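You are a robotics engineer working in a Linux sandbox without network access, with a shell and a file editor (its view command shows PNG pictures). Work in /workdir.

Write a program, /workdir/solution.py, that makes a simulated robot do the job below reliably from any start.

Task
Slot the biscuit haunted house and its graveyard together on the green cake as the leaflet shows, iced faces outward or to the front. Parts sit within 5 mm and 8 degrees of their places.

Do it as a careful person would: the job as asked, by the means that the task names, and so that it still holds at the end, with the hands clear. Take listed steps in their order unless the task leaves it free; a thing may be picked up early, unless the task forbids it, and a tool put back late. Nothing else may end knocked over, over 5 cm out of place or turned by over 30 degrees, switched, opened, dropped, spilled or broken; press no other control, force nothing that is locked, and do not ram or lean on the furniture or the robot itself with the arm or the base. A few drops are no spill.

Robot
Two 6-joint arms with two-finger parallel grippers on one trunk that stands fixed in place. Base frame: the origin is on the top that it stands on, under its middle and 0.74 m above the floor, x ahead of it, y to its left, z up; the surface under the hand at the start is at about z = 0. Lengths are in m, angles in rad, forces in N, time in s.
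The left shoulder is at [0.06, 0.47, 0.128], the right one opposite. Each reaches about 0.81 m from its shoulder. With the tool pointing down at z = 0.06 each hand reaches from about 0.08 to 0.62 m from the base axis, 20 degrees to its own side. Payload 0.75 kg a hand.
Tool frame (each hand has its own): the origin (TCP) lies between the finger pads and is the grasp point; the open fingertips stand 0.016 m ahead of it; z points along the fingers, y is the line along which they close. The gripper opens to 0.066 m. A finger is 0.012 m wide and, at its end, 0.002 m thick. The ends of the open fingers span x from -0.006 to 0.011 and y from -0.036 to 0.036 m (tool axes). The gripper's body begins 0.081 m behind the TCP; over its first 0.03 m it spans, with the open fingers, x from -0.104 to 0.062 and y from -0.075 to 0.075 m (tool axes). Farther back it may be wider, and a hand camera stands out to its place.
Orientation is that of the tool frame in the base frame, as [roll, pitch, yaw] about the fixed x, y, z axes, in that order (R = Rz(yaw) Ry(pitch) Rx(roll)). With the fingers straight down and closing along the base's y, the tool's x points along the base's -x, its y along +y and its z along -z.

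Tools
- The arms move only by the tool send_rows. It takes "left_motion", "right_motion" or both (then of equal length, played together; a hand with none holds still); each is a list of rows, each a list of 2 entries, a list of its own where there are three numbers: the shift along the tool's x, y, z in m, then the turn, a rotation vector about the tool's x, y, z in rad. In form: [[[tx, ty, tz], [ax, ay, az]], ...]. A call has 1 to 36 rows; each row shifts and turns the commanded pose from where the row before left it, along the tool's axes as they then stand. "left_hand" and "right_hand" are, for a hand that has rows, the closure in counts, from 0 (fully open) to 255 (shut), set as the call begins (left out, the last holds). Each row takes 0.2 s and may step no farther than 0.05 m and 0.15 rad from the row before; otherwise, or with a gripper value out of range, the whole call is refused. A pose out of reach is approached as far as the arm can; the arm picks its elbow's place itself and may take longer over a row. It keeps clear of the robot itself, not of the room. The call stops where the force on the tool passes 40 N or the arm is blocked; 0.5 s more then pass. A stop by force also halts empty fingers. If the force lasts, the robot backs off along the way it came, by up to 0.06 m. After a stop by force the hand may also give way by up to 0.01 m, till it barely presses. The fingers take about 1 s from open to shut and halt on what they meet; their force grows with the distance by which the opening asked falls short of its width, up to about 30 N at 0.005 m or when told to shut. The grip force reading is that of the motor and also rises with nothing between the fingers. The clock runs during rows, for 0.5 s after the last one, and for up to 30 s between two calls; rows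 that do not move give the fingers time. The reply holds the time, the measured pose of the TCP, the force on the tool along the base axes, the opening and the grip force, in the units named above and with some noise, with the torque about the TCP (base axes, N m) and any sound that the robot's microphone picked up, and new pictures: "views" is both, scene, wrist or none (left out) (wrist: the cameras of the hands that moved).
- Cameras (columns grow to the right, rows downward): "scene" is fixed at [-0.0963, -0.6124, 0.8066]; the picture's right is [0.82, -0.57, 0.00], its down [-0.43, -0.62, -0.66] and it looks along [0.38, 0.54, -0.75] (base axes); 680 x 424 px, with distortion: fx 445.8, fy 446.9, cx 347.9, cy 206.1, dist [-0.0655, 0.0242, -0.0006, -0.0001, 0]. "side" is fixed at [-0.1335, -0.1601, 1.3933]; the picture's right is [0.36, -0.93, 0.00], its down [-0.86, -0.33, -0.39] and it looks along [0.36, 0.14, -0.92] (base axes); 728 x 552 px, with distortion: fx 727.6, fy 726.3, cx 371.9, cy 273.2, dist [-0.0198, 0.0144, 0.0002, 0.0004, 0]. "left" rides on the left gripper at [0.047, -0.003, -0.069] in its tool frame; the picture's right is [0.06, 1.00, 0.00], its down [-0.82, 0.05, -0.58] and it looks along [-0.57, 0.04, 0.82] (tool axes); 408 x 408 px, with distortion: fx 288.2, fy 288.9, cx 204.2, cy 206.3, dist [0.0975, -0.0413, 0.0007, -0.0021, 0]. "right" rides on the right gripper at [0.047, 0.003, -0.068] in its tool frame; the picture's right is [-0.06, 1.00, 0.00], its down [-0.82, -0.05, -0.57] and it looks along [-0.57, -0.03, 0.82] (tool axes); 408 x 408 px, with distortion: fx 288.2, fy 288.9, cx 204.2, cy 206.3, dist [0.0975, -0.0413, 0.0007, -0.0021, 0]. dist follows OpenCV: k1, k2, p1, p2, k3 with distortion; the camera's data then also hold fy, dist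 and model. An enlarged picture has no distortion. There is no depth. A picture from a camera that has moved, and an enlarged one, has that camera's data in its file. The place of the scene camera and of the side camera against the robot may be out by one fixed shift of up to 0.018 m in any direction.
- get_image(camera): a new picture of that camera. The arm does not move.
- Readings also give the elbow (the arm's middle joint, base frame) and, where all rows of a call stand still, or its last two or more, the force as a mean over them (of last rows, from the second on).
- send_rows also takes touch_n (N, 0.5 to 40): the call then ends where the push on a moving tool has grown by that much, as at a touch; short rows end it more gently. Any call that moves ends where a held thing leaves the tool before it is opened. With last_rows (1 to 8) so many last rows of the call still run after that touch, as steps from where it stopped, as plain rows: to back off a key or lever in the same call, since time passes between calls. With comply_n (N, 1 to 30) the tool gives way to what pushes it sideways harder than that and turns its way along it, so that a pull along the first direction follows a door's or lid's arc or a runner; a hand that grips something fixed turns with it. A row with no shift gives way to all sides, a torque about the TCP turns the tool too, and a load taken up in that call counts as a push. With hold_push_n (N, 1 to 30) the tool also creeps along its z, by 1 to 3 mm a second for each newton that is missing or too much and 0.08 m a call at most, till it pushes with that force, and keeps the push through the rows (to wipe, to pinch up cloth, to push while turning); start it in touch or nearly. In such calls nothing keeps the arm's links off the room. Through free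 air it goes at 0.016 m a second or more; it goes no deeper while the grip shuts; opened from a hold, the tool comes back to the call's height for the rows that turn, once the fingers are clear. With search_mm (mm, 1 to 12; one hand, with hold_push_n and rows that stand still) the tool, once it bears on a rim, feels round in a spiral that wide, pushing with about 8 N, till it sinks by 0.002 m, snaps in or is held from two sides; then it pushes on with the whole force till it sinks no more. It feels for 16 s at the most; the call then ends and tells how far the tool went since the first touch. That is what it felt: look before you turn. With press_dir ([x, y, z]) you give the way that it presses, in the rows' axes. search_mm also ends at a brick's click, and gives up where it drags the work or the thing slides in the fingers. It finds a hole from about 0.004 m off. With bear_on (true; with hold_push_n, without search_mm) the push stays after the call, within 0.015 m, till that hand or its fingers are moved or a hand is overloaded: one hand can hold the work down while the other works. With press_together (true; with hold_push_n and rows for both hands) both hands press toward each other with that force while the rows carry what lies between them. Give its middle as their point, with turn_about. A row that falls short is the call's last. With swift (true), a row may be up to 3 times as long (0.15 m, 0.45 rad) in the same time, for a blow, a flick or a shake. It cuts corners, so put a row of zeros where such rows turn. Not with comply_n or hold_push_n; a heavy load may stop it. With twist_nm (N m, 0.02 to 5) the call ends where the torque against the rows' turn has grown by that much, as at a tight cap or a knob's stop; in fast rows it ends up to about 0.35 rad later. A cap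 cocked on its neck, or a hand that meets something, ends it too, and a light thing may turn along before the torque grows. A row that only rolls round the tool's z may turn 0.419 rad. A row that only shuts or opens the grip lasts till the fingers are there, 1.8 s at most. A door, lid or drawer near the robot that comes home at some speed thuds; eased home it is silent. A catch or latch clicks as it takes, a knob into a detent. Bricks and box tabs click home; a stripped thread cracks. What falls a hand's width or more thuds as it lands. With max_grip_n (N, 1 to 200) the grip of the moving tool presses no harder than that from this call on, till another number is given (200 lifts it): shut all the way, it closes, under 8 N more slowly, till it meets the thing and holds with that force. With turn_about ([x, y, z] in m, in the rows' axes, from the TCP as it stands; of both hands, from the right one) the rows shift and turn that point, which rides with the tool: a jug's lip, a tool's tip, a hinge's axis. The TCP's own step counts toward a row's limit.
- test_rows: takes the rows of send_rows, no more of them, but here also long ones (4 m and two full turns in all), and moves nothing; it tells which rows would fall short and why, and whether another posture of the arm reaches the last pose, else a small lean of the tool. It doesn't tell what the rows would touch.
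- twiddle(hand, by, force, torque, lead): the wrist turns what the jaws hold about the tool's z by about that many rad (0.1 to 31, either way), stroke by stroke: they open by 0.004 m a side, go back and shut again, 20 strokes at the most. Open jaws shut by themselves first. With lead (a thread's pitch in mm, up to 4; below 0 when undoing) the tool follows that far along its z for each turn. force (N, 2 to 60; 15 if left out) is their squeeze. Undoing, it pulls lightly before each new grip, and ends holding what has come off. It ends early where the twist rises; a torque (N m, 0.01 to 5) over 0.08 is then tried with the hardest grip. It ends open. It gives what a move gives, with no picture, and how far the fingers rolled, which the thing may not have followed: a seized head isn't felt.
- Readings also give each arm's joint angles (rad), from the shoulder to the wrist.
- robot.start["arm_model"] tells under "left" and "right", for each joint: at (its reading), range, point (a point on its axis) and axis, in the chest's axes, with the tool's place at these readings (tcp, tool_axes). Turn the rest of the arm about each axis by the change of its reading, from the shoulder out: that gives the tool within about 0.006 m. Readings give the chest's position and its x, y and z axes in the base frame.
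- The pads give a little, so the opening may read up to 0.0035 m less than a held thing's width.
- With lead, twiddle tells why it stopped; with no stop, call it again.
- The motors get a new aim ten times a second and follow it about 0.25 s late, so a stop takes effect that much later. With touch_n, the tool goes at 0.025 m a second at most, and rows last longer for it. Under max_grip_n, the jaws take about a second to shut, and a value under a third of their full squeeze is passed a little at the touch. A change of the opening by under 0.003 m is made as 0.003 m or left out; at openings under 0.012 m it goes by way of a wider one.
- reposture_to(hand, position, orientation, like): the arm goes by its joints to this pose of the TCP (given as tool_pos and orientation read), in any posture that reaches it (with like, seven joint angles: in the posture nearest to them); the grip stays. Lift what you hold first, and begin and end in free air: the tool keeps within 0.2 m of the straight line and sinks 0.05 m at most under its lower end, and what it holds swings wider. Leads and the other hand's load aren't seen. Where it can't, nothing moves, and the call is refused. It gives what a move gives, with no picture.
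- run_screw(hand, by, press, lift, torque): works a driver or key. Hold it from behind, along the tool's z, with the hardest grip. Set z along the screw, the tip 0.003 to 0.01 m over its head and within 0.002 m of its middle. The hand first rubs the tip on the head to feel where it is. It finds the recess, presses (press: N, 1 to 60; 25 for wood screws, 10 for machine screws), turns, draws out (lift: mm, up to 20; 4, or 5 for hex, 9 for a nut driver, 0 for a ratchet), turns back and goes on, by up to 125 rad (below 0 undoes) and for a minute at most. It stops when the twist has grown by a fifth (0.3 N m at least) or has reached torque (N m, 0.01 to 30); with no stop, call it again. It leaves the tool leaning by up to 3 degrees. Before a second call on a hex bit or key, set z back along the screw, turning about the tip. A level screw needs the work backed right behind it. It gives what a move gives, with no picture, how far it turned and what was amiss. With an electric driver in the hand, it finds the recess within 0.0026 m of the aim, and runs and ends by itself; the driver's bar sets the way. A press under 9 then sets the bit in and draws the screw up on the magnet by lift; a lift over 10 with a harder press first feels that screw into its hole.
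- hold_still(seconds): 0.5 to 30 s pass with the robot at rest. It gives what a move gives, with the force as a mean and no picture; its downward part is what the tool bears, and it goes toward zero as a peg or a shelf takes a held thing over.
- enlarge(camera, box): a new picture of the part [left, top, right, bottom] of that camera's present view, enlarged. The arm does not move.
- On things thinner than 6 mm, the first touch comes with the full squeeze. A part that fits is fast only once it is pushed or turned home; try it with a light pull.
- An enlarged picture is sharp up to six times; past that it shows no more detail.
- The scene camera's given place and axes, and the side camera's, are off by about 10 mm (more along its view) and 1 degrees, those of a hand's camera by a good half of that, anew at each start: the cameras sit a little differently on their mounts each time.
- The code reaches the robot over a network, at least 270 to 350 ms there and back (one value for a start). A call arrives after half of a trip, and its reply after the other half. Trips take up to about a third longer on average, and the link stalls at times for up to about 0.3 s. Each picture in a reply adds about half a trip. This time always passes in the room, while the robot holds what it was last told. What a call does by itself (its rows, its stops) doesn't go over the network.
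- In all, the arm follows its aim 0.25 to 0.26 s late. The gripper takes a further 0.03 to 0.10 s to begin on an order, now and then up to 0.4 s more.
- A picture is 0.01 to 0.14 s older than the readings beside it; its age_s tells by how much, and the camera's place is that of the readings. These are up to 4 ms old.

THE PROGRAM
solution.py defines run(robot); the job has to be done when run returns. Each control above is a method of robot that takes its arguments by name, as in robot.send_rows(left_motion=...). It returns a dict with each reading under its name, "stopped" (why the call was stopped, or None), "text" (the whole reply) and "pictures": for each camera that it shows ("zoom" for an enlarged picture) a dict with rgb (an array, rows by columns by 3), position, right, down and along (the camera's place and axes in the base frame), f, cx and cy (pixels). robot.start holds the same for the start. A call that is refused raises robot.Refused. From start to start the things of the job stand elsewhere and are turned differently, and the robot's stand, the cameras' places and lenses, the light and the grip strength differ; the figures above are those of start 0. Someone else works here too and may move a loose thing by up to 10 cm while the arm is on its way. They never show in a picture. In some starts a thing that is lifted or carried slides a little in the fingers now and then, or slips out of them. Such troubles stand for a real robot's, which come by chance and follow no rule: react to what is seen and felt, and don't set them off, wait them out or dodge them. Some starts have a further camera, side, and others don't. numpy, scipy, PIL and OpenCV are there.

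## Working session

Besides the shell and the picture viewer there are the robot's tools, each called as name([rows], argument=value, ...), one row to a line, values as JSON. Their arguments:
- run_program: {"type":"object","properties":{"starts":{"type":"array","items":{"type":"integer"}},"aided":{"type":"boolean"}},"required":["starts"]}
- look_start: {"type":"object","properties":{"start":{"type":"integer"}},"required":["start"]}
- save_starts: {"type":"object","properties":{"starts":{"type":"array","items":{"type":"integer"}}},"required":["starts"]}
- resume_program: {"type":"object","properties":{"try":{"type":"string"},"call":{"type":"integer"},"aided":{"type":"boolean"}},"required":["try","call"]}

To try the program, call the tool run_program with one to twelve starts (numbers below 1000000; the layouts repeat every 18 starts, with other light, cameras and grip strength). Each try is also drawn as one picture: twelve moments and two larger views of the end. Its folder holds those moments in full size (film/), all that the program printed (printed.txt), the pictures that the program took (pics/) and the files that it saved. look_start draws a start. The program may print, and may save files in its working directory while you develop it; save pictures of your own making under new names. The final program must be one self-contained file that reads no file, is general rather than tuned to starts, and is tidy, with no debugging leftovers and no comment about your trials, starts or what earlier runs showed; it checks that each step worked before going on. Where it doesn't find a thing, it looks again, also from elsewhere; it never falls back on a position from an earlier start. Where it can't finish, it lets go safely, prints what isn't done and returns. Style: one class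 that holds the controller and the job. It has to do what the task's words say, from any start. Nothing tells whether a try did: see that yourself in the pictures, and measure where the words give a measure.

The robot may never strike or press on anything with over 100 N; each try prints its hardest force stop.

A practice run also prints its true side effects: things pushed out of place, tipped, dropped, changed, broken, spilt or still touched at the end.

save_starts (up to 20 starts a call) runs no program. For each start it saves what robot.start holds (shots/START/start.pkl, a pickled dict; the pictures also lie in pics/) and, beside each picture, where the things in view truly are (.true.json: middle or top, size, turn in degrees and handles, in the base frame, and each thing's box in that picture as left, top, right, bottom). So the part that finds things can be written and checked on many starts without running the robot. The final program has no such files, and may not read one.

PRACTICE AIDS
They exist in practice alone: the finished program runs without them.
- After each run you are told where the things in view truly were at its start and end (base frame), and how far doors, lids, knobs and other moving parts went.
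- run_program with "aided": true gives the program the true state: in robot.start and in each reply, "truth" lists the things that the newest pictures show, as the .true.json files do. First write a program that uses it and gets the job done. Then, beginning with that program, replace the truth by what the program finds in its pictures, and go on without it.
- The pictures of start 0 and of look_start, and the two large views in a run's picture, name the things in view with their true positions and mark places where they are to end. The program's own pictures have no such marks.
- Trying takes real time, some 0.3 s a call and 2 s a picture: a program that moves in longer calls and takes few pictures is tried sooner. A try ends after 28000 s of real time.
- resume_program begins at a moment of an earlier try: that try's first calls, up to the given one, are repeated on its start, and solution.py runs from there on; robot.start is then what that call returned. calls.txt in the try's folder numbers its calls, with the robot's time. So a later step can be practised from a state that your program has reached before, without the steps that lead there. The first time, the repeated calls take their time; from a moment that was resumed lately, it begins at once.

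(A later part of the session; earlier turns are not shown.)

View /tmp/a.png

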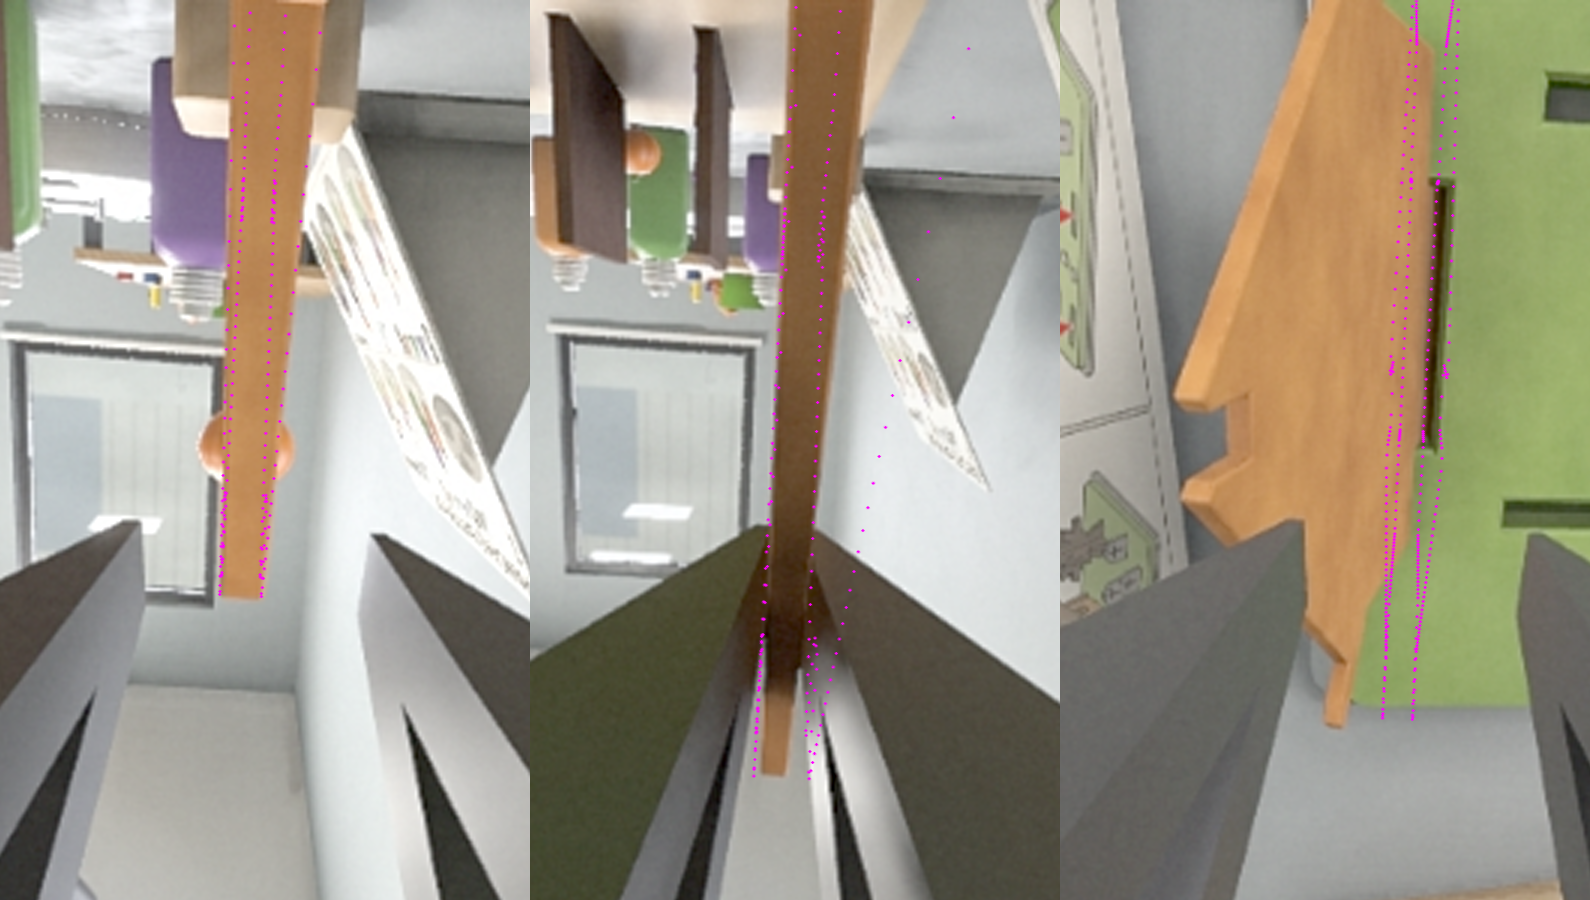

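```bash
cd /workdir; cat > solution.py <<'E'
import numpy as np
Z=[[[0,0,0],[0,0,0]]]
def run(robot):
    def width():
        im=robot.enlarge(camera='left',box=[170,150,250,230])['pictures']['zoom']['rgb'].astype(float)
        o=[]
        for row in (105,120):
            l=im[row-3:row+3].mean(0); s=(l[:,0]-l[:,2])/(l.sum(1)+10)
            o.append(int((s>0.12).sum()))
        return o
    def g(mm,n=4,**k):
        r=robot.send_rows(left_motion=Z*n,left_hand=int(round(255*(1-mm/66))),**k)
        print(mm,k,'gap',r['left_finger_gap'],'F',r['left_grasp_force'],width())
    print(width())
    for mm in (9,7.5,7,6.5,6,5.5):
        g(mm,max_grip_n=200); g(15)
E
```

```text
(no output)
```

resume_program(try="015_start13", call=56)

```text
start 13: the program ran to its end; ended at 271 s after 25 calls; force stops 0; side effects: hh back is still touched; picture: runs/020_start13/film.png
truly, at the start (base frame, m): gingerbread house front middle [0.435, 0.523, 0.078], turned -83.0 degrees; gingerbread side wall middle [0.278, 0.566, 0.047], turned -83.0 degrees; gingerbread side wall middle [0.294, 0.443, 0.047], turned -83.0 degrees; split tree biscuit middle [0.353, 0.573, 0.057], turned -83.0 degrees; pointed tree biscuit middle [0.368, 0.454, 0.055], turned -83.0 degrees; ghost biscuit middle [0.228, 0.405, 0.041], turned -83.0 degrees; gravestone biscuit middle [0.205, 0.591, 0.035], turned -83.0 degrees; gravestone biscuit middle [0.212, 0.53, 0.035], turned -83.0 degrees; gravestone biscuit middle [0.22, 0.468, 0.035], turned -83.0 degrees; plain gingerbread gable middle [0.45, -0.17, 0.078], turned -90.0 degrees; bat biscuit middle [0.285, -0.17, 0.041], turned -90.0 degrees; roof biscuit middle [0.34, -0.17, 0.053], turned -90.0 degrees; roof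 biscuit middle [0.395, -0.17, 0.053], turned -90.0 degrees; sugar pumpkin middle [0.332, -0.349, 0.023], turned -36.0 degrees; fence biscuit middle [0.23, -0.085, 0.032], turned -90.0 degrees; fence biscuit middle [0.23, -0.178, 0.032], turned -90.0 degrees
truly, at the end (base frame, m): gingerbread house front middle [0.435, 0.523, 0.078], turned -83.0 degrees; gingerbread side wall middle [0.278, 0.566, 0.047], turned -83.0 degrees; gingerbread side wall middle [0.294, 0.443, 0.047], turned -83.0 degrees; split tree biscuit middle [0.353, 0.573, 0.057], turned -83.0 degrees; pointed tree biscuit middle [0.368, 0.454, 0.055], turned -83.0 degrees; ghost biscuit middle [0.228, 0.405, 0.041], turned -83.0 degrees; gravestone biscuit middle [0.205, 0.591, 0.035], turned -83.0 degrees; gravestone biscuit middle [0.212, 0.53, 0.035], turned -83.0 degrees; gravestone biscuit middle [0.22, 0.468, 0.035], turned -83.0 degrees; plain gingerbread gable middle [0.453, -0.17, 0.078], turned -90.0 degrees; bat biscuit middle [0.285, -0.17, 0.041], turned -90.0 degrees; roof biscuit middle [0.34, -0.17, 0.053], turned -90.0 degrees; roof biscuit middle [0.395, -0.17, 0.053], turned -90.0 degrees; sugar pumpkin middle [0.332, -0.349, 0.023], turned -36.0 degrees; fence biscuit middle [0.23, -0.085, 0.032], turned -90.0 degrees; fence biscuit middle [0.23, -0.178, 0.032], turned -90.0 degrees
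[175, 172]
9 {'max_grip_n': 200} gap 0.0089 F 0.1 [174, 172]
15 {} gap 0.0148 F 0.0 [172, 170]
7.5 {'max_grip_n': 200} gap 0.0078 F 0.0 [172, 169]
15 {} gap 0.0148 F 0.1 [170, 168]
7 {'max_grip_n': 200} gap 0.0078 F 0.1 [171, 168]
15 {} gap 0.0148 F 0.1 [169, 166]
6.5 {'max_grip_n': 200} gap 0.0074 F 0.1 [169, 166]
15 {} gap 0.0155 F 0.0 [169, 166]
6 {'max_grip_n': 200} gap 0.0056 F 0.0 [105, 103]
15 {} gap 0.0144 F 0.0 [167, 137]
5.5 {'max_grip_n': 200} gap 0.0052 F 0.0 [105, 103]
15 {} gap 0.0152 F 0.2 [201, 142]
```

```bash
cd /workdir; cat > solution.py <<'E'
import numpy as np
Z=[[[0,0,0],[0,0,0]]]
T=[[[0,0,0.0002],[0,0,0]]]
def run(robot):
    for f in (1,2,4,7,200):
        r=robot.send_rows(right_motion=Z*4,right_hand=0,max_grip_n=200); t0=r['time']
        r=robot.send_rows(right_motion=T,right_hand=255,max_grip_n=f); o=[]
        for i in range(7):
            o.append((round(r['time']-t0,2),round(r['right_finger_gap']*1e3,1),r['right_grasp_force']))
            r=robot.hold_still(seconds=0.5)
        print(f,o)
    def g(mm,n=4,**k):
        r=robot.send_rows(left_motion=Z*n,left_hand=int(round(255*(1-mm/66))),**k)
        return round(r['left_finger_gap']*1e3,1),r['left_grasp_force'],r['time']
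    for i in range(10):
        t=g(20,max_grip_n=200)[2]; a=g(0,max_grip_n=1); r=robot.hold_still(seconds=1.0); print(a[:2],round(a[2]-t,1),r['left_finger_gap'],r['left_grasp_force'])
E
```

```text
(no output)
```

resume_program(try="015_start13", call=56)

```text
start 13: the program ran to its end; ended at 386 s after 75 calls; force stops 0; side effects: hh back broken; hh back is still touched; picture: runs/021_start13/film.png
truly, at the start (base frame, m): gingerbread house front middle [0.435, 0.523, 0.078], turned -83.0 degrees; gingerbread side wall middle [0.278, 0.566, 0.047], turned -83.0 degrees; gingerbread side wall middle [0.294, 0.443, 0.047], turned -83.0 degrees; split tree biscuit middle [0.353, 0.573, 0.057], turned -83.0 degrees; pointed tree biscuit middle [0.368, 0.454, 0.055], turned -83.0 degrees; ghost biscuit middle [0.228, 0.405, 0.041], turned -83.0 degrees; gravestone biscuit middle [0.205, 0.591, 0.035], turned -83.0 degrees; gravestone biscuit middle [0.212, 0.53, 0.035], turned -83.0 degrees; gravestone biscuit middle [0.22, 0.468, 0.035], turned -83.0 degrees; plain gingerbread gable middle [0.45, -0.17, 0.078], turned -90.0 degrees; bat biscuit middle [0.285, -0.17, 0.041], turned -90.0 degrees; roof biscuit middle [0.34, -0.17, 0.053], turned -90.0 degrees; roof biscuit middle [0.395, -0.17, 0.053], turned -90.0 degrees; sugar pumpkin middle [0.332, -0.349, 0.023], turned -36.0 degrees; fence biscuit middle [0.23, -0.085, 0.032], turned -90.0 degrees; fence biscuit middle [0.23, -0.178, 0.032], turned -90.0 degrees
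truly, at the end (base frame, m): gingerbread house front middle [0.435, 0.523, 0.078], turned -83.0 degrees; gingerbread side wall middle [0.278, 0.566, 0.047], turned -83.0 degrees; gingerbread side wall middle [0.294, 0.443, 0.047], turned -83.0 degrees; split tree biscuit middle [0.353, 0.573, 0.057], turned -83.0 degrees; pointed tree biscuit middle [0.368, 0.454, 0.055], turned -83.0 degrees; ghost biscuit middle [0.228, 0.405, 0.041], turned -83.0 degrees; gravestone biscuit middle [0.205, 0.591, 0.035], turned -83.0 degrees; gravestone biscuit middle [0.212, 0.53, 0.035], turned -83.0 degrees; gravestone biscuit middle [0.22, 0.468, 0.035], turned -83.0 degrees; plain gingerbread gable middle [0.45, -0.17, 0.079], turned -90.0 degrees; bat biscuit middle [0.285, -0.17, 0.041], turned -90.0 degrees; roof biscuit middle [0.34, -0.17, 0.053], turned -90.0 degrees; roof biscuit middle [0.395, -0.17, 0.053], turned -90.0 degrees; sugar pumpkin middle [0.332, -0.349, 0.023], turned -36.0 degrees; fence biscuit middle [0.23, -0.085, 0.032], turned -90.0 degrees; fence biscuit middle [0.23, -0.178, 0.032], turned -90.0 degrees
1 [(5.1, 0.0, 6.6), (6.5, 0.0, 6.7), (7.8, 0.0, 6.0), (9.1, 0.0, 6.8), (10.4, 0.0, 6.6), (11.8, 0.0, 7.1), (13.1, 0.0, 6.6)]
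2 [(5.1, 0.0, 11.9), (6.4, 0.0, 11.7), (7.7, 0.0, 11.3), (9.1, 0.0, 11.5), (10.4, 0.0, 11.7), (11.7, 0.0, 11.5), (13.1, 0.0, 11.7)]
4 [(4.8, 0.0, 0.0), (6.1, 0.0, 0.0), (7.4, 0.0, 0.0), (8.7, 0.0, 0.0), (10.0, 0.0, 0.1), (11.4, 0.0, 0.0), (12.7, 0.0, 0.0)]
7 [(5.1, 0.0, 11.3), (6.4, 0.0, 12.0), (7.7, 0.0, 12.3), (9.0, 0.0, 11.9), (10.3, 0.0, 12.2), (11.7, 0.0, 12.1), (13.0, 0.0, 12.3)]
200 [(1.9, 0.0, 24.7), (3.2, 0.0, 24.8), (4.5, 0.0, 24.5), (5.8, 0.0, 24.8), (7.1, 0.0, 24.4), (8.5, 0.0, 24.4), (9.8, 0.0, 24.8)]
(3.0, 3.5) 3.1 0.003 3.9
(3.0, 2.9) 2.6 0.003 3.9
(3.0, 3.1) 2.6 0.003 3.2
(3.0, 3.2) 2.7 0.003 3.3
(3.0, 3.2) 2.7 0.003 3.7
(3.0, 3.3) 2.6 0.003 3.3
(3.0, 4.3) 2.6 0.003 3.9
(3.0, 3.6) 2.6 0.003 4.1
(2.2, 17.6) 2.4 0.0022 18.2
(3.0, 3.1) 2.6 0.003 3.9
```

```bash
cd /workdir; cat > solution.py <<'E'
import numpy as np
Z=[[[0,0,0],[0,0,0]]]
def run(robot):
    def g(c,n=1,**k):
        r=robot.send_rows(right_motion=Z*n,right_hand=c,**k)
        return round(r['right_finger_gap']*1e3,1),r['right_grasp_force'],r['time']
    C=lambda mm:int(round(255*(1-mm/66)))
    for f in (200,3):
      for frm in (40,20,13,10):
        o=[]
        for i in range(6):
            a=g(C(frm),max_grip_n=f); b=g(C(6.5),max_grip_n=f); o.append((a[0],b[0],round(b[2]-a[2],1)))
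        print(f,frm,o)
    o=[]
    g(C(12),max_grip_n=200)
    for c in range(215,250,2): b=g(c); o.append((round(66*(1-c/255),1),b[0],b[1],round(b[2],1)))
    print(o)
    g(C(12)); o=[]
    for i in range(8): b=g(C(7)); o.append((b[0],round(b[2],1)))
    print(o)
E
```

```text
(no output)
```

resume_program(try="015_start13", call=56)

```text
start 13: the program ran to its end; ended at 420 s after 124 calls; force stops 0; side effects: none; picture: runs/022_start13/film.png
truly, at the start (base frame, m): gingerbread house front middle [0.435, 0.523, 0.078], turned -83.0 degrees; gingerbread side wall middle [0.278, 0.566, 0.047], turned -83.0 degrees; gingerbread side wall middle [0.294, 0.443, 0.047], turned -83.0 degrees; split tree biscuit middle [0.353, 0.573, 0.057], turned -83.0 degrees; pointed tree biscuit middle [0.368, 0.454, 0.055], turned -83.0 degrees; ghost biscuit middle [0.228, 0.405, 0.041], turned -83.0 degrees; gravestone biscuit middle [0.205, 0.591, 0.035], turned -83.0 degrees; gravestone biscuit middle [0.212, 0.53, 0.035], turned -83.0 degrees; gravestone biscuit middle [0.22, 0.468, 0.035], turned -83.0 degrees; plain gingerbread gable middle [0.45, -0.17, 0.078], turned -90.0 degrees; bat biscuit middle [0.285, -0.17, 0.041], turned -90.0 degrees; roof biscuit middle [0.34, -0.17, 0.053], turned -90.0 degrees; roof biscuit middle [0.395, -0.17, 0.053], turned -90.0 degrees; sugar pumpkin middle [0.332, -0.349, 0.023], turned -36.0 degrees; fence biscuit middle [0.23, -0.085, 0.032], turned -90.0 degrees; fence biscuit middle [0.23, -0.178, 0.032], turned -90.0 degrees
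truly, at the end (base frame, m): gingerbread house front middle [0.435, 0.523, 0.078], turned -83.0 degrees; gingerbread side wall middle [0.278, 0.566, 0.047], turned -83.0 degrees; gingerbread side wall middle [0.294, 0.443, 0.047], turned -83.0 degrees; split tree biscuit middle [0.353, 0.573, 0.057], turned -83.0 degrees; pointed tree biscuit middle [0.368, 0.454, 0.055], turned -83.0 degrees; ghost biscuit middle [0.228, 0.405, 0.041], turned -83.0 degrees; gravestone biscuit middle [0.205, 0.591, 0.035], turned -83.0 degrees; gravestone biscuit middle [0.212, 0.53, 0.035], turned -83.0 degrees; gravestone biscuit middle [0.22, 0.468, 0.035], turned -83.0 degrees; plain gingerbread gable middle [0.45, -0.17, 0.078], turned -90.0 degrees; bat biscuit middle [0.285, -0.17, 0.041], turned -90.0 degrees; roof biscuit middle [0.34, -0.17, 0.053], turned -90.0 degrees; roof biscuit middle [0.395, -0.17, 0.053], turned -90.0 degrees; sugar pumpkin middle [0.332, -0.349, 0.023], turned -36.0 degrees; fence biscuit middle [0.23, -0.085, 0.032], turned -90.0 degrees; fence biscuit middle [0.23, -0.178, 0.032], turned -90.0 degrees
200 40 [(40.0, 5.9, 1.5), (40.0, 5.9, 1.4), (40.0, 5.9, 1.4), (40.0, 5.9, 1.4), (40.0, 5.9, 1.5), (40.0, 5.9, 1.6)]
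200 20 [(20.0, 5.9, 1.3), (20.0, 5.9, 1.2), (20.0, 5.9, 1.2), (20.0, 5.9, 1.2), (20.0, 5.9, 1.3), (20.0, 5.9, 1.2)]
200 13 [(12.9, 5.9, 1.3), (12.9, 5.9, 1.4), (12.9, 5.6, 1.1), (12.6, 7.4, 1.1), (13.3, 6.7, 1.0), (12.9, 5.6, 1.3)]
200 10 [(9.2, 6.7, 1.5), (10.7, 7.0, 1.5), (10.0, 6.7, 1.5), (10.7, 7.0, 1.5), (10.4, 6.3, 1.6), (10.4, 5.9, 1.5)]
3 40 [(40.0, 7.8, 3.1), (40.0, 7.8, 3.0), (40.7, 6.7, 3.5), (40.3, 5.9, 3.5), (40.0, 7.8, 3.0), (39.6, 7.4, 3.0)]
3 20 [(20.4, 7.0, 2.1), (20.0, 6.3, 2.1), (20.4, 7.4, 2.2), (20.4, 7.4, 2.1), (19.2, 7.4, 2.2), (19.6, 5.6, 2.2)]
3 13 [(12.6, 5.6, 1.8), (12.6, 6.3, 1.8), (13.3, 7.4, 1.8), (13.3, 7.4, 1.8), (13.3, 6.7, 1.8), (12.9, 5.9, 1.7)]
3 10 [(10.0, 6.7, 1.6), (10.4, 5.9, 1.5), (10.0, 5.9, 1.6), (10.0, 5.9, 1.5), (10.0, 5.6, 1.6), (10.7, 5.2, 1.2)]
[(10.4, 10.0, 0.0, 389.8), (9.8, 10.0, 0.0, 390.9), (9.3, 10.0, 0.0, 391.9), (8.8, 10.0, 0.1, 392.9), (8.3, 8.1, 0.0, 394.5), (7.8, 8.1, 0.0, 395.5), (7.2, 8.1, 0.0, 396.6), (6.7, 8.1, 0.0, 397.6), (6.2, 5.9, 0.0, 399.2), (5.7, 5.9, 0.1, 400.2), (5.2, 5.9, 0.0, 401.3), (4.7, 5.9, 0.0, 402.4), (4.1, 4.4, 0.2, 403.9), (3.6, 4.4, 0.0, 405.0), (3.1, 4.4, 0.0, 406.0), (2.6, 4.4, 0.1, 407.0), (2.1, 1.1, 0.1, 408.6), (1.6, 1.1, 0.0, 409.6)]
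[(6.7, 412.2), (6.7, 413.2), (6.7, 414.3), (6.7, 415.3), (6.7, 416.3), (6.7, 417.4), (6.7, 418.4), (6.7, 419.4)]
```

```bash
cd /workdir; cat > solution.py <<'E'
import numpy as np
Z=[[[0,0,0],[0,0,0]]]
def run(robot):
    def g(c,n=1,**k):
        r=robot.send_rows(left_motion=Z*n,left_hand=c,**k)
        return round(r['left_finger_gap']*1e3,1),r['left_grasp_force']
    def width():
        im=robot.enlarge(camera='left',box=[170,150,250,230])['pictures']['zoom']['rgb'].astype(float)
        l=im[117:123].mean(0); s=(l[:,0]-l[:,2])/(l.sum(1)+10)
        return int((s>0.12).sum())
    for c in (226,227,228,229,230,231,232):
        o=[]
        for i in range(7):
            a=g(178,max_grip_n=200); o.append(g(c))
        w=width(); print(c,round(66*(1-c/255),2),a,o,w)
        if w<135: break
E
```

```text
(no output)
```

resume_program(try="015_start13", call=56)

```text
start 13: the program ran to its end; ended at 333 s after 75 calls; force stops 0; side effects: none; picture: runs/023_start13/film.png
truly, at the start (base frame, m): gingerbread house front middle [0.435, 0.523, 0.078], turned -83.0 degrees; gingerbread side wall middle [0.278, 0.566, 0.047], turned -83.0 degrees; gingerbread side wall middle [0.294, 0.443, 0.047], turned -83.0 degrees; split tree biscuit middle [0.353, 0.573, 0.057], turned -83.0 degrees; pointed tree biscuit middle [0.368, 0.454, 0.055], turned -83.0 degrees; ghost biscuit middle [0.228, 0.405, 0.041], turned -83.0 degrees; gravestone biscuit middle [0.205, 0.591, 0.035], turned -83.0 degrees; gravestone biscuit middle [0.212, 0.53, 0.035], turned -83.0 degrees; gravestone biscuit middle [0.22, 0.468, 0.035], turned -83.0 degrees; plain gingerbread gable middle [0.45, -0.17, 0.078], turned -90.0 degrees; bat biscuit middle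 [0.285, -0.17, 0.041], turned -90.0 degrees; roof biscuit middle [0.34, -0.17, 0.053], turned -90.0 degrees; roof biscuit middle [0.395, -0.17, 0.053], turned -90.0 degrees; sugar pumpkin middle [0.332, -0.349, 0.023], turned -36.0 degrees; fence biscuit middle [0.23, -0.085, 0.032], turned -90.0 degrees; fence biscuit middle [0.23, -0.178, 0.032], turned -90.0 degrees
truly, at the end (base frame, m): gingerbread house front middle [0.435, 0.523, 0.078], turned -83.0 degrees; gingerbread side wall middle [0.278, 0.566, 0.047], turned -83.0 degrees; gingerbread side wall middle [0.294, 0.443, 0.047], turned -83.0 degrees; split tree biscuit middle [0.353, 0.573, 0.057], turned -83.0 degrees; pointed tree biscuit middle [0.368, 0.454, 0.055], turned -83.0 degrees; ghost biscuit middle [0.228, 0.405, 0.041], turned -83.0 degrees; gravestone biscuit middle [0.205, 0.591, 0.035], turned -83.0 degrees; gravestone biscuit middle [0.212, 0.53, 0.035], turned -83.0 degrees; gravestone biscuit middle [0.22, 0.468, 0.035], turned -83.0 degrees; plain gingerbread gable middle [0.45, -0.17, 0.078], turned -90.0 degrees; bat biscuit middle [0.285, -0.17, 0.041], turned -90.0 degrees; roof biscuit middle [0.34, -0.17, 0.053], turned -90.0 degrees; roof biscuit middle [0.395, -0.17, 0.053], turned -90.0 degrees; sugar pumpkin middle [0.332, -0.349, 0.023], turned -36.0 degrees; fence biscuit middle [0.23, -0.085, 0.032], turned -90.0 degrees; fence biscuit middle [0.23, -0.178, 0.032], turned -90.0 degrees
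226 7.51 (20.0, 0.1) [(7.0, 0.0), (8.1, 0.1), (8.1, 0.1), (8.5, 0.0), (7.0, 0.3), (8.1, 0.0), (8.1, 0.0)] 166
227 7.25 (19.6, 0.0) [(8.1, 0.0), (6.7, 1.0), (7.4, 0.0), (7.0, 0.1), (7.8, 0.0), (7.8, 0.1), (7.0, 0.0)] 162
228 6.99 (20.0, 0.0) [(6.7, 0.8), (7.4, 0.1), (7.0, 0.8), (8.1, 0.0), (7.8, 0.1), (7.8, 0.0), (7.8, 0.1)] 160
229 6.73 (19.6, 0.0) [(7.4, 0.1), (6.7, 0.1), (7.8, 0.1), (7.0, 0.0), (6.7, 0.5), (7.4, 0.0), (7.0, 0.4)] 161
230 6.47 (19.6, 0.0) [(6.7, 1.9), (7.4, 0.1), (6.7, 0.1), (7.0, 0.0), (6.3, 0.1), (6.7, 0.1), (7.4, 0.1)] 102
```

```bash
cd /workdir; cat > solution.py <<'E'
import numpy as np
Z=[[[0,0,0],[0,0,0]]]
def run(robot):
    def g(c,n=1,**k):
        r=robot.send_rows(left_motion=Z*n,left_hand=c,right_motion=Z*n,right_hand=c,**k)
        return round(r['left_finger_gap']*1e3,1),round(r['right_finger_gap']*1e3,1)
    C=lambda mm:int(round(255*(1-mm/66)))
    f=open('log.txt','w')
    for n in (1,6):
      for frm in (66,45,30,24,20,17,14):
        o=[];s=[]
        for i in range(7):
            s.append(g(C(frm),n)); o.append(g(230,n))
        print(n,frm,'L',*[a[0] for a in o],'R',*[a[1] for a in o],'| L',*[a[0] for a in s],'R',*[a[1] for a in s],file=f,flush=True)
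E
```

```text
(no output)
```

run_program(starts=[13])

```text
start 13: the program ran to its end; ended at 375 s after 196 calls; force stops 0; side effects: none; picture: runs/024_start13/film.png
truly, at the start (base frame, m): gingerbread house front middle [0.435, 0.523, 0.078], turned -83.0 degrees; gingerbread side wall middle [0.278, 0.566, 0.047], turned -83.0 degrees; gingerbread side wall middle [0.294, 0.443, 0.047], turned -83.0 degrees; split tree biscuit middle [0.353, 0.573, 0.057], turned -83.0 degrees; pointed tree biscuit middle [0.368, 0.454, 0.055], turned -83.0 degrees; ghost biscuit middle [0.228, 0.405, 0.041], turned -83.0 degrees; gravestone biscuit middle [0.205, 0.591, 0.035], turned -83.0 degrees; gravestone biscuit middle [0.212, 0.53, 0.035], turned -83.0 degrees; gravestone biscuit middle [0.22, 0.468, 0.035], turned -83.0 degrees; plain gingerbread gable middle [0.45, -0.17, 0.078], turned -90.0 degrees; bat biscuit middle [0.285, -0.17, 0.041], turned -90.0 degrees; roof biscuit middle [0.34, -0.17, 0.053], turned -90.0 degrees; roof biscuit middle [0.395, -0.17, 0.053], turned -90.0 degrees; sugar pumpkin middle [0.332, -0.349, 0.023], turned -36.0 degrees; fence biscuit middle [0.23, -0.085, 0.032], turned -90.0 degrees; fence biscuit middle [0.23, -0.178, 0.032], turned -90.0 degrees
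truly, at the end (base frame, m): gingerbread house front middle [0.435, 0.523, 0.078], turned -83.0 degrees; gingerbread side wall middle [0.278, 0.566, 0.047], turned -83.0 degrees; gingerbread side wall middle [0.294, 0.443, 0.047], turned -83.0 degrees; split tree biscuit middle [0.353, 0.573, 0.057], turned -83.0 degrees; pointed tree biscuit middle [0.368, 0.454, 0.055], turned -83.0 degrees; ghost biscuit middle [0.228, 0.405, 0.041], turned -83.0 degrees; gravestone biscuit middle [0.205, 0.591, 0.035], turned -83.0 degrees; gravestone biscuit middle [0.212, 0.53, 0.035], turned -83.0 degrees; gravestone biscuit middle [0.22, 0.468, 0.035], turned -83.0 degrees; plain gingerbread gable middle [0.45, -0.17, 0.078], turned -90.0 degrees; bat biscuit middle [0.285, -0.17, 0.041], turned -90.0 degrees; roof biscuit middle [0.34, -0.17, 0.053], turned -90.0 degrees; roof biscuit middle [0.395, -0.17, 0.053], turned -90.0 degrees; sugar pumpkin middle [0.332, -0.349, 0.023], turned -36.0 degrees; fence biscuit middle [0.23, -0.085, 0.032], turned -90.0 degrees; fence biscuit middle [0.23, -0.178, 0.032], turned -90.0 degrees
```

```bash
cd /workdir; cat runs/024*/log.txt
```

```text
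1 66 L 7.0 5.6 5.9 6.7 6.3 6.7 6.7 R 7.0 6.7 7.4 7.4 5.9 5.9 5.6 | L 65.9 65.9 65.9 65.9 65.9 65.9 65.9 R 65.9 65.9 65.9 65.9 65.9 65.9 65.9
1 45 L 7.4 7.0 5.9 5.6 7.4 6.7 5.6 R 7.4 7.0 5.9 5.6 7.4 6.7 5.6 | L 44.8 45.5 44.8 44.8 44.8 45.5 44.8 R 44.8 45.5 44.8 44.8 44.8 45.5 44.8
1 30 L 7.0 6.3 6.7 7.0 5.9 5.9 6.3 R 7.0 6.3 6.7 7.0 5.9 6.3 6.3 | L 29.6 30.0 30.3 30.3 30.0 30.0 30.0 R 29.6 30.0 30.3 30.3 30.0 30.0 30.3
1 24 L 6.7 7.0 6.3 6.7 5.6 7.0 5.9 R 6.7 7.4 6.7 7.0 5.9 6.3 6.7 | L 24.4 23.7 24.1 24.4 23.7 24.4 24.1 R 24.4 23.7 24.4 24.4 24.1 24.1 24.4
1 20 L 5.9 5.9 5.9 5.6 7.0 6.3 6.7 R 7.0 6.3 6.7 5.6 7.0 6.3 6.7 | L 20.0 20.0 20.0 20.0 19.6 20.4 20.4 R 19.6 20.4 20.4 20.0 19.6 20.4 20.4
1 17 L 7.4 6.7 7.4 6.7 7.0 6.7 7.0 R 5.6 7.0 6.3 6.7 7.0 6.3 6.3 | L 16.6 17.4 16.6 17.4 16.6 17.0 17.4 R 16.6 17.8 17.0 17.4 17.4 17.0 17.0
1 14 L 5.9 5.9 5.9 5.6 7.0 6.3 6.3 R 6.7 7.4 6.7 7.4 6.7 7.0 5.9 | L 14.1 14.1 14.1 13.7 13.3 14.1 14.1 R 14.4 13.7 14.4 13.7 14.4 13.3 14.1
6 66 L 6.7 7.4 5.6 7.0 6.3 6.7 7.4 R 6.7 7.0 5.6 7.0 6.3 5.9 7.0 | L 65.9 65.9 65.9 65.9 65.9 65.5 65.9 R 65.9 65.9 65.5 65.9 65.9 65.9 65.9
6 45 L 6.7 7.4 6.7 7.4 6.7 7.0 6.3 R 6.3 6.7 7.0 5.9 6.3 6.3 6.7 | L 45.1 44.8 45.1 44.8 45.1 44.8 45.1 R 45.1 45.1 44.4 45.1 45.1 45.1 45.5
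6 30 L 6.7 7.4 7.0 5.9 5.6 7.4 6.7 R 5.6 7.0 5.9 6.3 6.7 7.0 5.9 | L 30.3 29.6 30.3 30.0 30.0 29.6 30.3 R 30.0 29.6 30.0 30.0 30.3 30.3 30.0
6 24 L 7.0 6.3 6.7 7.4 6.7 7.0 6.3 R 5.9 5.6 7.4 6.7 5.6 7.0 5.9 | L 24.4 24.1 24.4 23.7 24.4 23.7 24.1 R 24.1 23.7 23.7 24.4 23.7 24.4 24.1
6 20 L 6.7 5.6 7.0 5.9 6.3 6.3 7.0 R 5.9 5.6 7.4 6.7 7.0 6.3 6.3 | L 20.4 20.0 19.6 20.0 20.0 20.4 20.4 R 20.0 20.0 19.6 20.4 19.6 20.0 20.4
6 17 L 5.6 7.4 7.0 5.9 5.6 7.4 6.7 R 6.7 7.4 7.0 5.9 5.6 7.4 6.7 | L 17.0 16.6 17.4 17.0 16.6 16.6 17.4 R 17.4 16.6 17.4 17.0 16.6 16.6 17.4
6 14 L 7.0 5.9 6.3 6.7 7.0 5.9 5.6 R 7.4 6.7 7.0 6.3 6.3 6.7 5.6 | L 13.3 14.1 14.1 14.1 14.4 14.1 13.7 R 13.7 14.4 13.3 14.1 14.1 14.4 13.7
```

```bash
cd /workdir; cat > solution.py <<'E'
import numpy as np
Z=[[[0,0,0],[0,0,0]]]
def run(robot):
    def g(c,n=1,**k):
        r=robot.send_rows(left_motion=Z*n,left_hand=c,**k)
        return round(r['left_finger_gap']*1e3,1),r['left_grasp_force']
    def width():
        im=robot.enlarge(camera='left',box=[170,150,250,230])['pictures']['zoom']['rgb'].astype(float)
        l=im[117:123].mean(0); s=(l[:,0]-l[:,2])/(l.sum(1)+10)
        return int((s>0.12).sum())
    for k in range(8):
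        o=[]
        for i in range(14):
            a=g(200-i%3,max_grip_n=200); b=g(228); o.append((a[0],*b))
            if b[0]<6.8: break
        w=width(); c=g(255,max_grip_n=3); w2=width()
        print(o,w,'shut',c,w2)
        if w2<135: break
E
```

```text
(no output)
```

resume_program(try="015_start13", call=56)

```text
start 13: the program ran to its end; ended at 250 s after 7 calls; force stops 0; side effects: hh back broken; hh back is still touched; picture: runs/025_start13/film.png
truly, at the start (base frame, m): gingerbread house front middle [0.435, 0.523, 0.078], turned -83.0 degrees; gingerbread side wall middle [0.278, 0.566, 0.047], turned -83.0 degrees; gingerbread side wall middle [0.294, 0.443, 0.047], turned -83.0 degrees; split tree biscuit middle [0.353, 0.573, 0.057], turned -83.0 degrees; pointed tree biscuit middle [0.368, 0.454, 0.055], turned -83.0 degrees; ghost biscuit middle [0.228, 0.405, 0.041], turned -83.0 degrees; gravestone biscuit middle [0.205, 0.591, 0.035], turned -83.0 degrees; gravestone biscuit middle [0.212, 0.53, 0.035], turned -83.0 degrees; gravestone biscuit middle [0.22, 0.468, 0.035], turned -83.0 degrees; plain gingerbread gable middle [0.45, -0.17, 0.078], turned -90.0 degrees; bat biscuit middle [0.285, -0.17, 0.041], turned -90.0 degrees; roof biscuit middle [0.34, -0.17, 0.053], turned -90.0 degrees; roof biscuit middle [0.395, -0.17, 0.053], turned -90.0 degrees; sugar pumpkin middle [0.332, -0.349, 0.023], turned -36.0 degrees; fence biscuit middle [0.23, -0.085, 0.032], turned -90.0 degrees; fence biscuit middle [0.23, -0.178, 0.032], turned -90.0 degrees
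truly, at the end (base frame, m): gingerbread house front middle [0.435, 0.523, 0.078], turned -83.0 degrees; gingerbread side wall middle [0.278, 0.566, 0.047], turned -83.0 degrees; gingerbread side wall middle [0.294, 0.443, 0.047], turned -83.0 degrees; split tree biscuit middle [0.353, 0.573, 0.057], turned -83.0 degrees; pointed tree biscuit middle [0.368, 0.454, 0.055], turned -83.0 degrees; ghost biscuit middle [0.228, 0.405, 0.041], turned -83.0 degrees; gravestone biscuit middle [0.205, 0.591, 0.035], turned -83.0 degrees; gravestone biscuit middle [0.212, 0.53, 0.035], turned -83.0 degrees; gravestone biscuit middle [0.22, 0.468, 0.035], turned -83.0 degrees; plain gingerbread gable middle [0.449, -0.17, 0.078], turned -90.0 degrees; bat biscuit middle [0.285, -0.17, 0.041], turned -90.0 degrees; roof biscuit middle [0.34, -0.17, 0.053], turned -90.0 degrees; roof biscuit middle [0.395, -0.17, 0.053], turned -90.0 degrees; sugar pumpkin middle [0.332, -0.349, 0.023], turned -36.0 degrees; fence biscuit middle [0.23, -0.085, 0.032], turned -90.0 degrees; fence biscuit middle [0.23, -0.178, 0.032], turned -90.0 degrees
[(14.4, 7.0, 0.2), (14.1, 6.7, 1.5)] 159 shut (3.0, 5.1) 80
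```

```bash
cd /workdir; cat > solution.py <<'E'
import numpy as np
Z=[[[0,0,0],[0,0,0]]]
def run(robot):
    def g(c,n=1,**k):
        r=robot.send_rows(left_motion=Z*n,left_hand=c,**k)
        return round(r['left_finger_gap']*1e3,1),r['left_grasp_force']
    def width():
        im=robot.enlarge(camera='left',box=[170,150,250,230])['pictures']['zoom']['rgb'].astype(float)
        l=im[117:123].mean(0); s=(l[:,0]-l[:,2])/(l.sum(1)+10)
        return int((s>0.12).sum())
    for c in (228,229,230,231,232):
        o=[]
        for i in range(14):
            a=g(200-i%4,max_grip_n=200); b=g(c,max_grip_n=4)
            if b[0]<6.9: o.append(b)
            if b[0]<6.5 and b[1]<.4: break
        w=width(); print(c,o,w)
        if w<135: break
E
```

```text
(no output)
```

resume_program(try="015_start13", call=56)

```text
start 13: the program ran to its end; ended at 410 s after 123 calls; force stops 0; side effects: hh back broken; hh back is still touched; picture: runs/026_start13/film.png
truly, at the start (base frame, m): gingerbread house front middle [0.435, 0.523, 0.078], turned -83.0 degrees; gingerbread side wall middle [0.278, 0.566, 0.047], turned -83.0 degrees; gingerbread side wall middle [0.294, 0.443, 0.047], turned -83.0 degrees; split tree biscuit middle [0.353, 0.573, 0.057], turned -83.0 degrees; pointed tree biscuit middle [0.368, 0.454, 0.055], turned -83.0 degrees; ghost biscuit middle [0.228, 0.405, 0.041], turned -83.0 degrees; gravestone biscuit middle [0.205, 0.591, 0.035], turned -83.0 degrees; gravestone biscuit middle [0.212, 0.53, 0.035], turned -83.0 degrees; gravestone biscuit middle [0.22, 0.468, 0.035], turned -83.0 degrees; plain gingerbread gable middle [0.45, -0.17, 0.078], turned -90.0 degrees; bat biscuit middle [0.285, -0.17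, 0.041], turned -90.0 degrees; roof biscuit middle [0.34, -0.17, 0.053], turned -90.0 degrees; roof biscuit middle [0.395, -0.17, 0.053], turned -90.0 degrees; sugar pumpkin middle [0.332, -0.349, 0.023], turned -36.0 degrees; fence biscuit middle [0.23, -0.085, 0.032], turned -90.0 degrees; fence biscuit middle [0.23, -0.178, 0.032], turned -90.0 degrees
truly, at the end (base frame, m): gingerbread house front middle [0.435, 0.523, 0.078], turned -83.0 degrees; gingerbread side wall middle [0.278, 0.566, 0.047], turned -83.0 degrees; gingerbread side wall middle [0.294, 0.443, 0.047], turned -83.0 degrees; split tree biscuit middle [0.353, 0.573, 0.057], turned -83.0 degrees; pointed tree biscuit middle [0.368, 0.454, 0.055], turned -83.0 degrees; ghost biscuit middle [0.228, 0.405, 0.041], turned -83.0 degrees; gravestone biscuit middle [0.205, 0.591, 0.035], turned -83.0 degrees; gravestone biscuit middle [0.212, 0.53, 0.035], turned -83.0 degrees; gravestone biscuit middle [0.22, 0.468, 0.035], turned -83.0 degrees; plain gingerbread gable middle [0.45, -0.17, 0.078], turned -90.0 degrees; bat biscuit middle [0.285, -0.17, 0.041], turned -90.0 degrees; roof biscuit middle [0.34, -0.17, 0.053], turned -90.0 degrees; roof biscuit middle [0.395, -0.17, 0.053], turned -90.0 degrees; sugar pumpkin middle [0.332, -0.349, 0.023], turned -36.0 degrees; fence biscuit middle [0.23, -0.085, 0.032], turned -90.0 degrees; fence biscuit middle [0.23, -0.178, 0.032], turned -90.0 degrees
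228 [(5.9, 3.4), (5.9, 2.7), (6.7, 2.1), (6.3, 2.2), (6.3, 2.1), (6.7, 0.7), (6.3, 1.7), (6.3, 2.2), (6.7, 2.0), (5.9, 3.6), (5.9, 4.2)] 146
229 [(5.9, 2.9), (5.9, 3.1), (6.7, 2.4), (6.3, 2.8), (5.9, 5.0), (6.3, 2.5), (6.7, 0.8), (6.7, 0.8), (5.9, 2.0), (6.7, 0.1), (5.9, 2.4)] 137
230 [(6.7, 0.0), (5.9, 1.3), (6.3, 1.2), (6.7, 0.1), (5.9, 1.6), (6.3, 1.0), (6.7, 1.3), (6.7, 0.2), (5.9, 1.9), (5.9, 1.7), (6.7, 0.3), (5.9, 2.6), (6.7, 0.0), (5.9, 2.2)] 135
231 [(6.7, 0.1), (5.9, 2.7), (6.3, 2.1), (6.7, 1.0), (5.6, 2.7), (5.9, 1.4), (6.3, 2.0), (6.7, 0.1), (6.7, 0.0), (5.9, 2.6), (5.9, 2.0), (6.7, 0.4), (5.6, 2.4), (5.9, 1.7)] 139
232 [(5.6, 4.7), (5.9, 1.1), (5.6, 0.1)] 87
```

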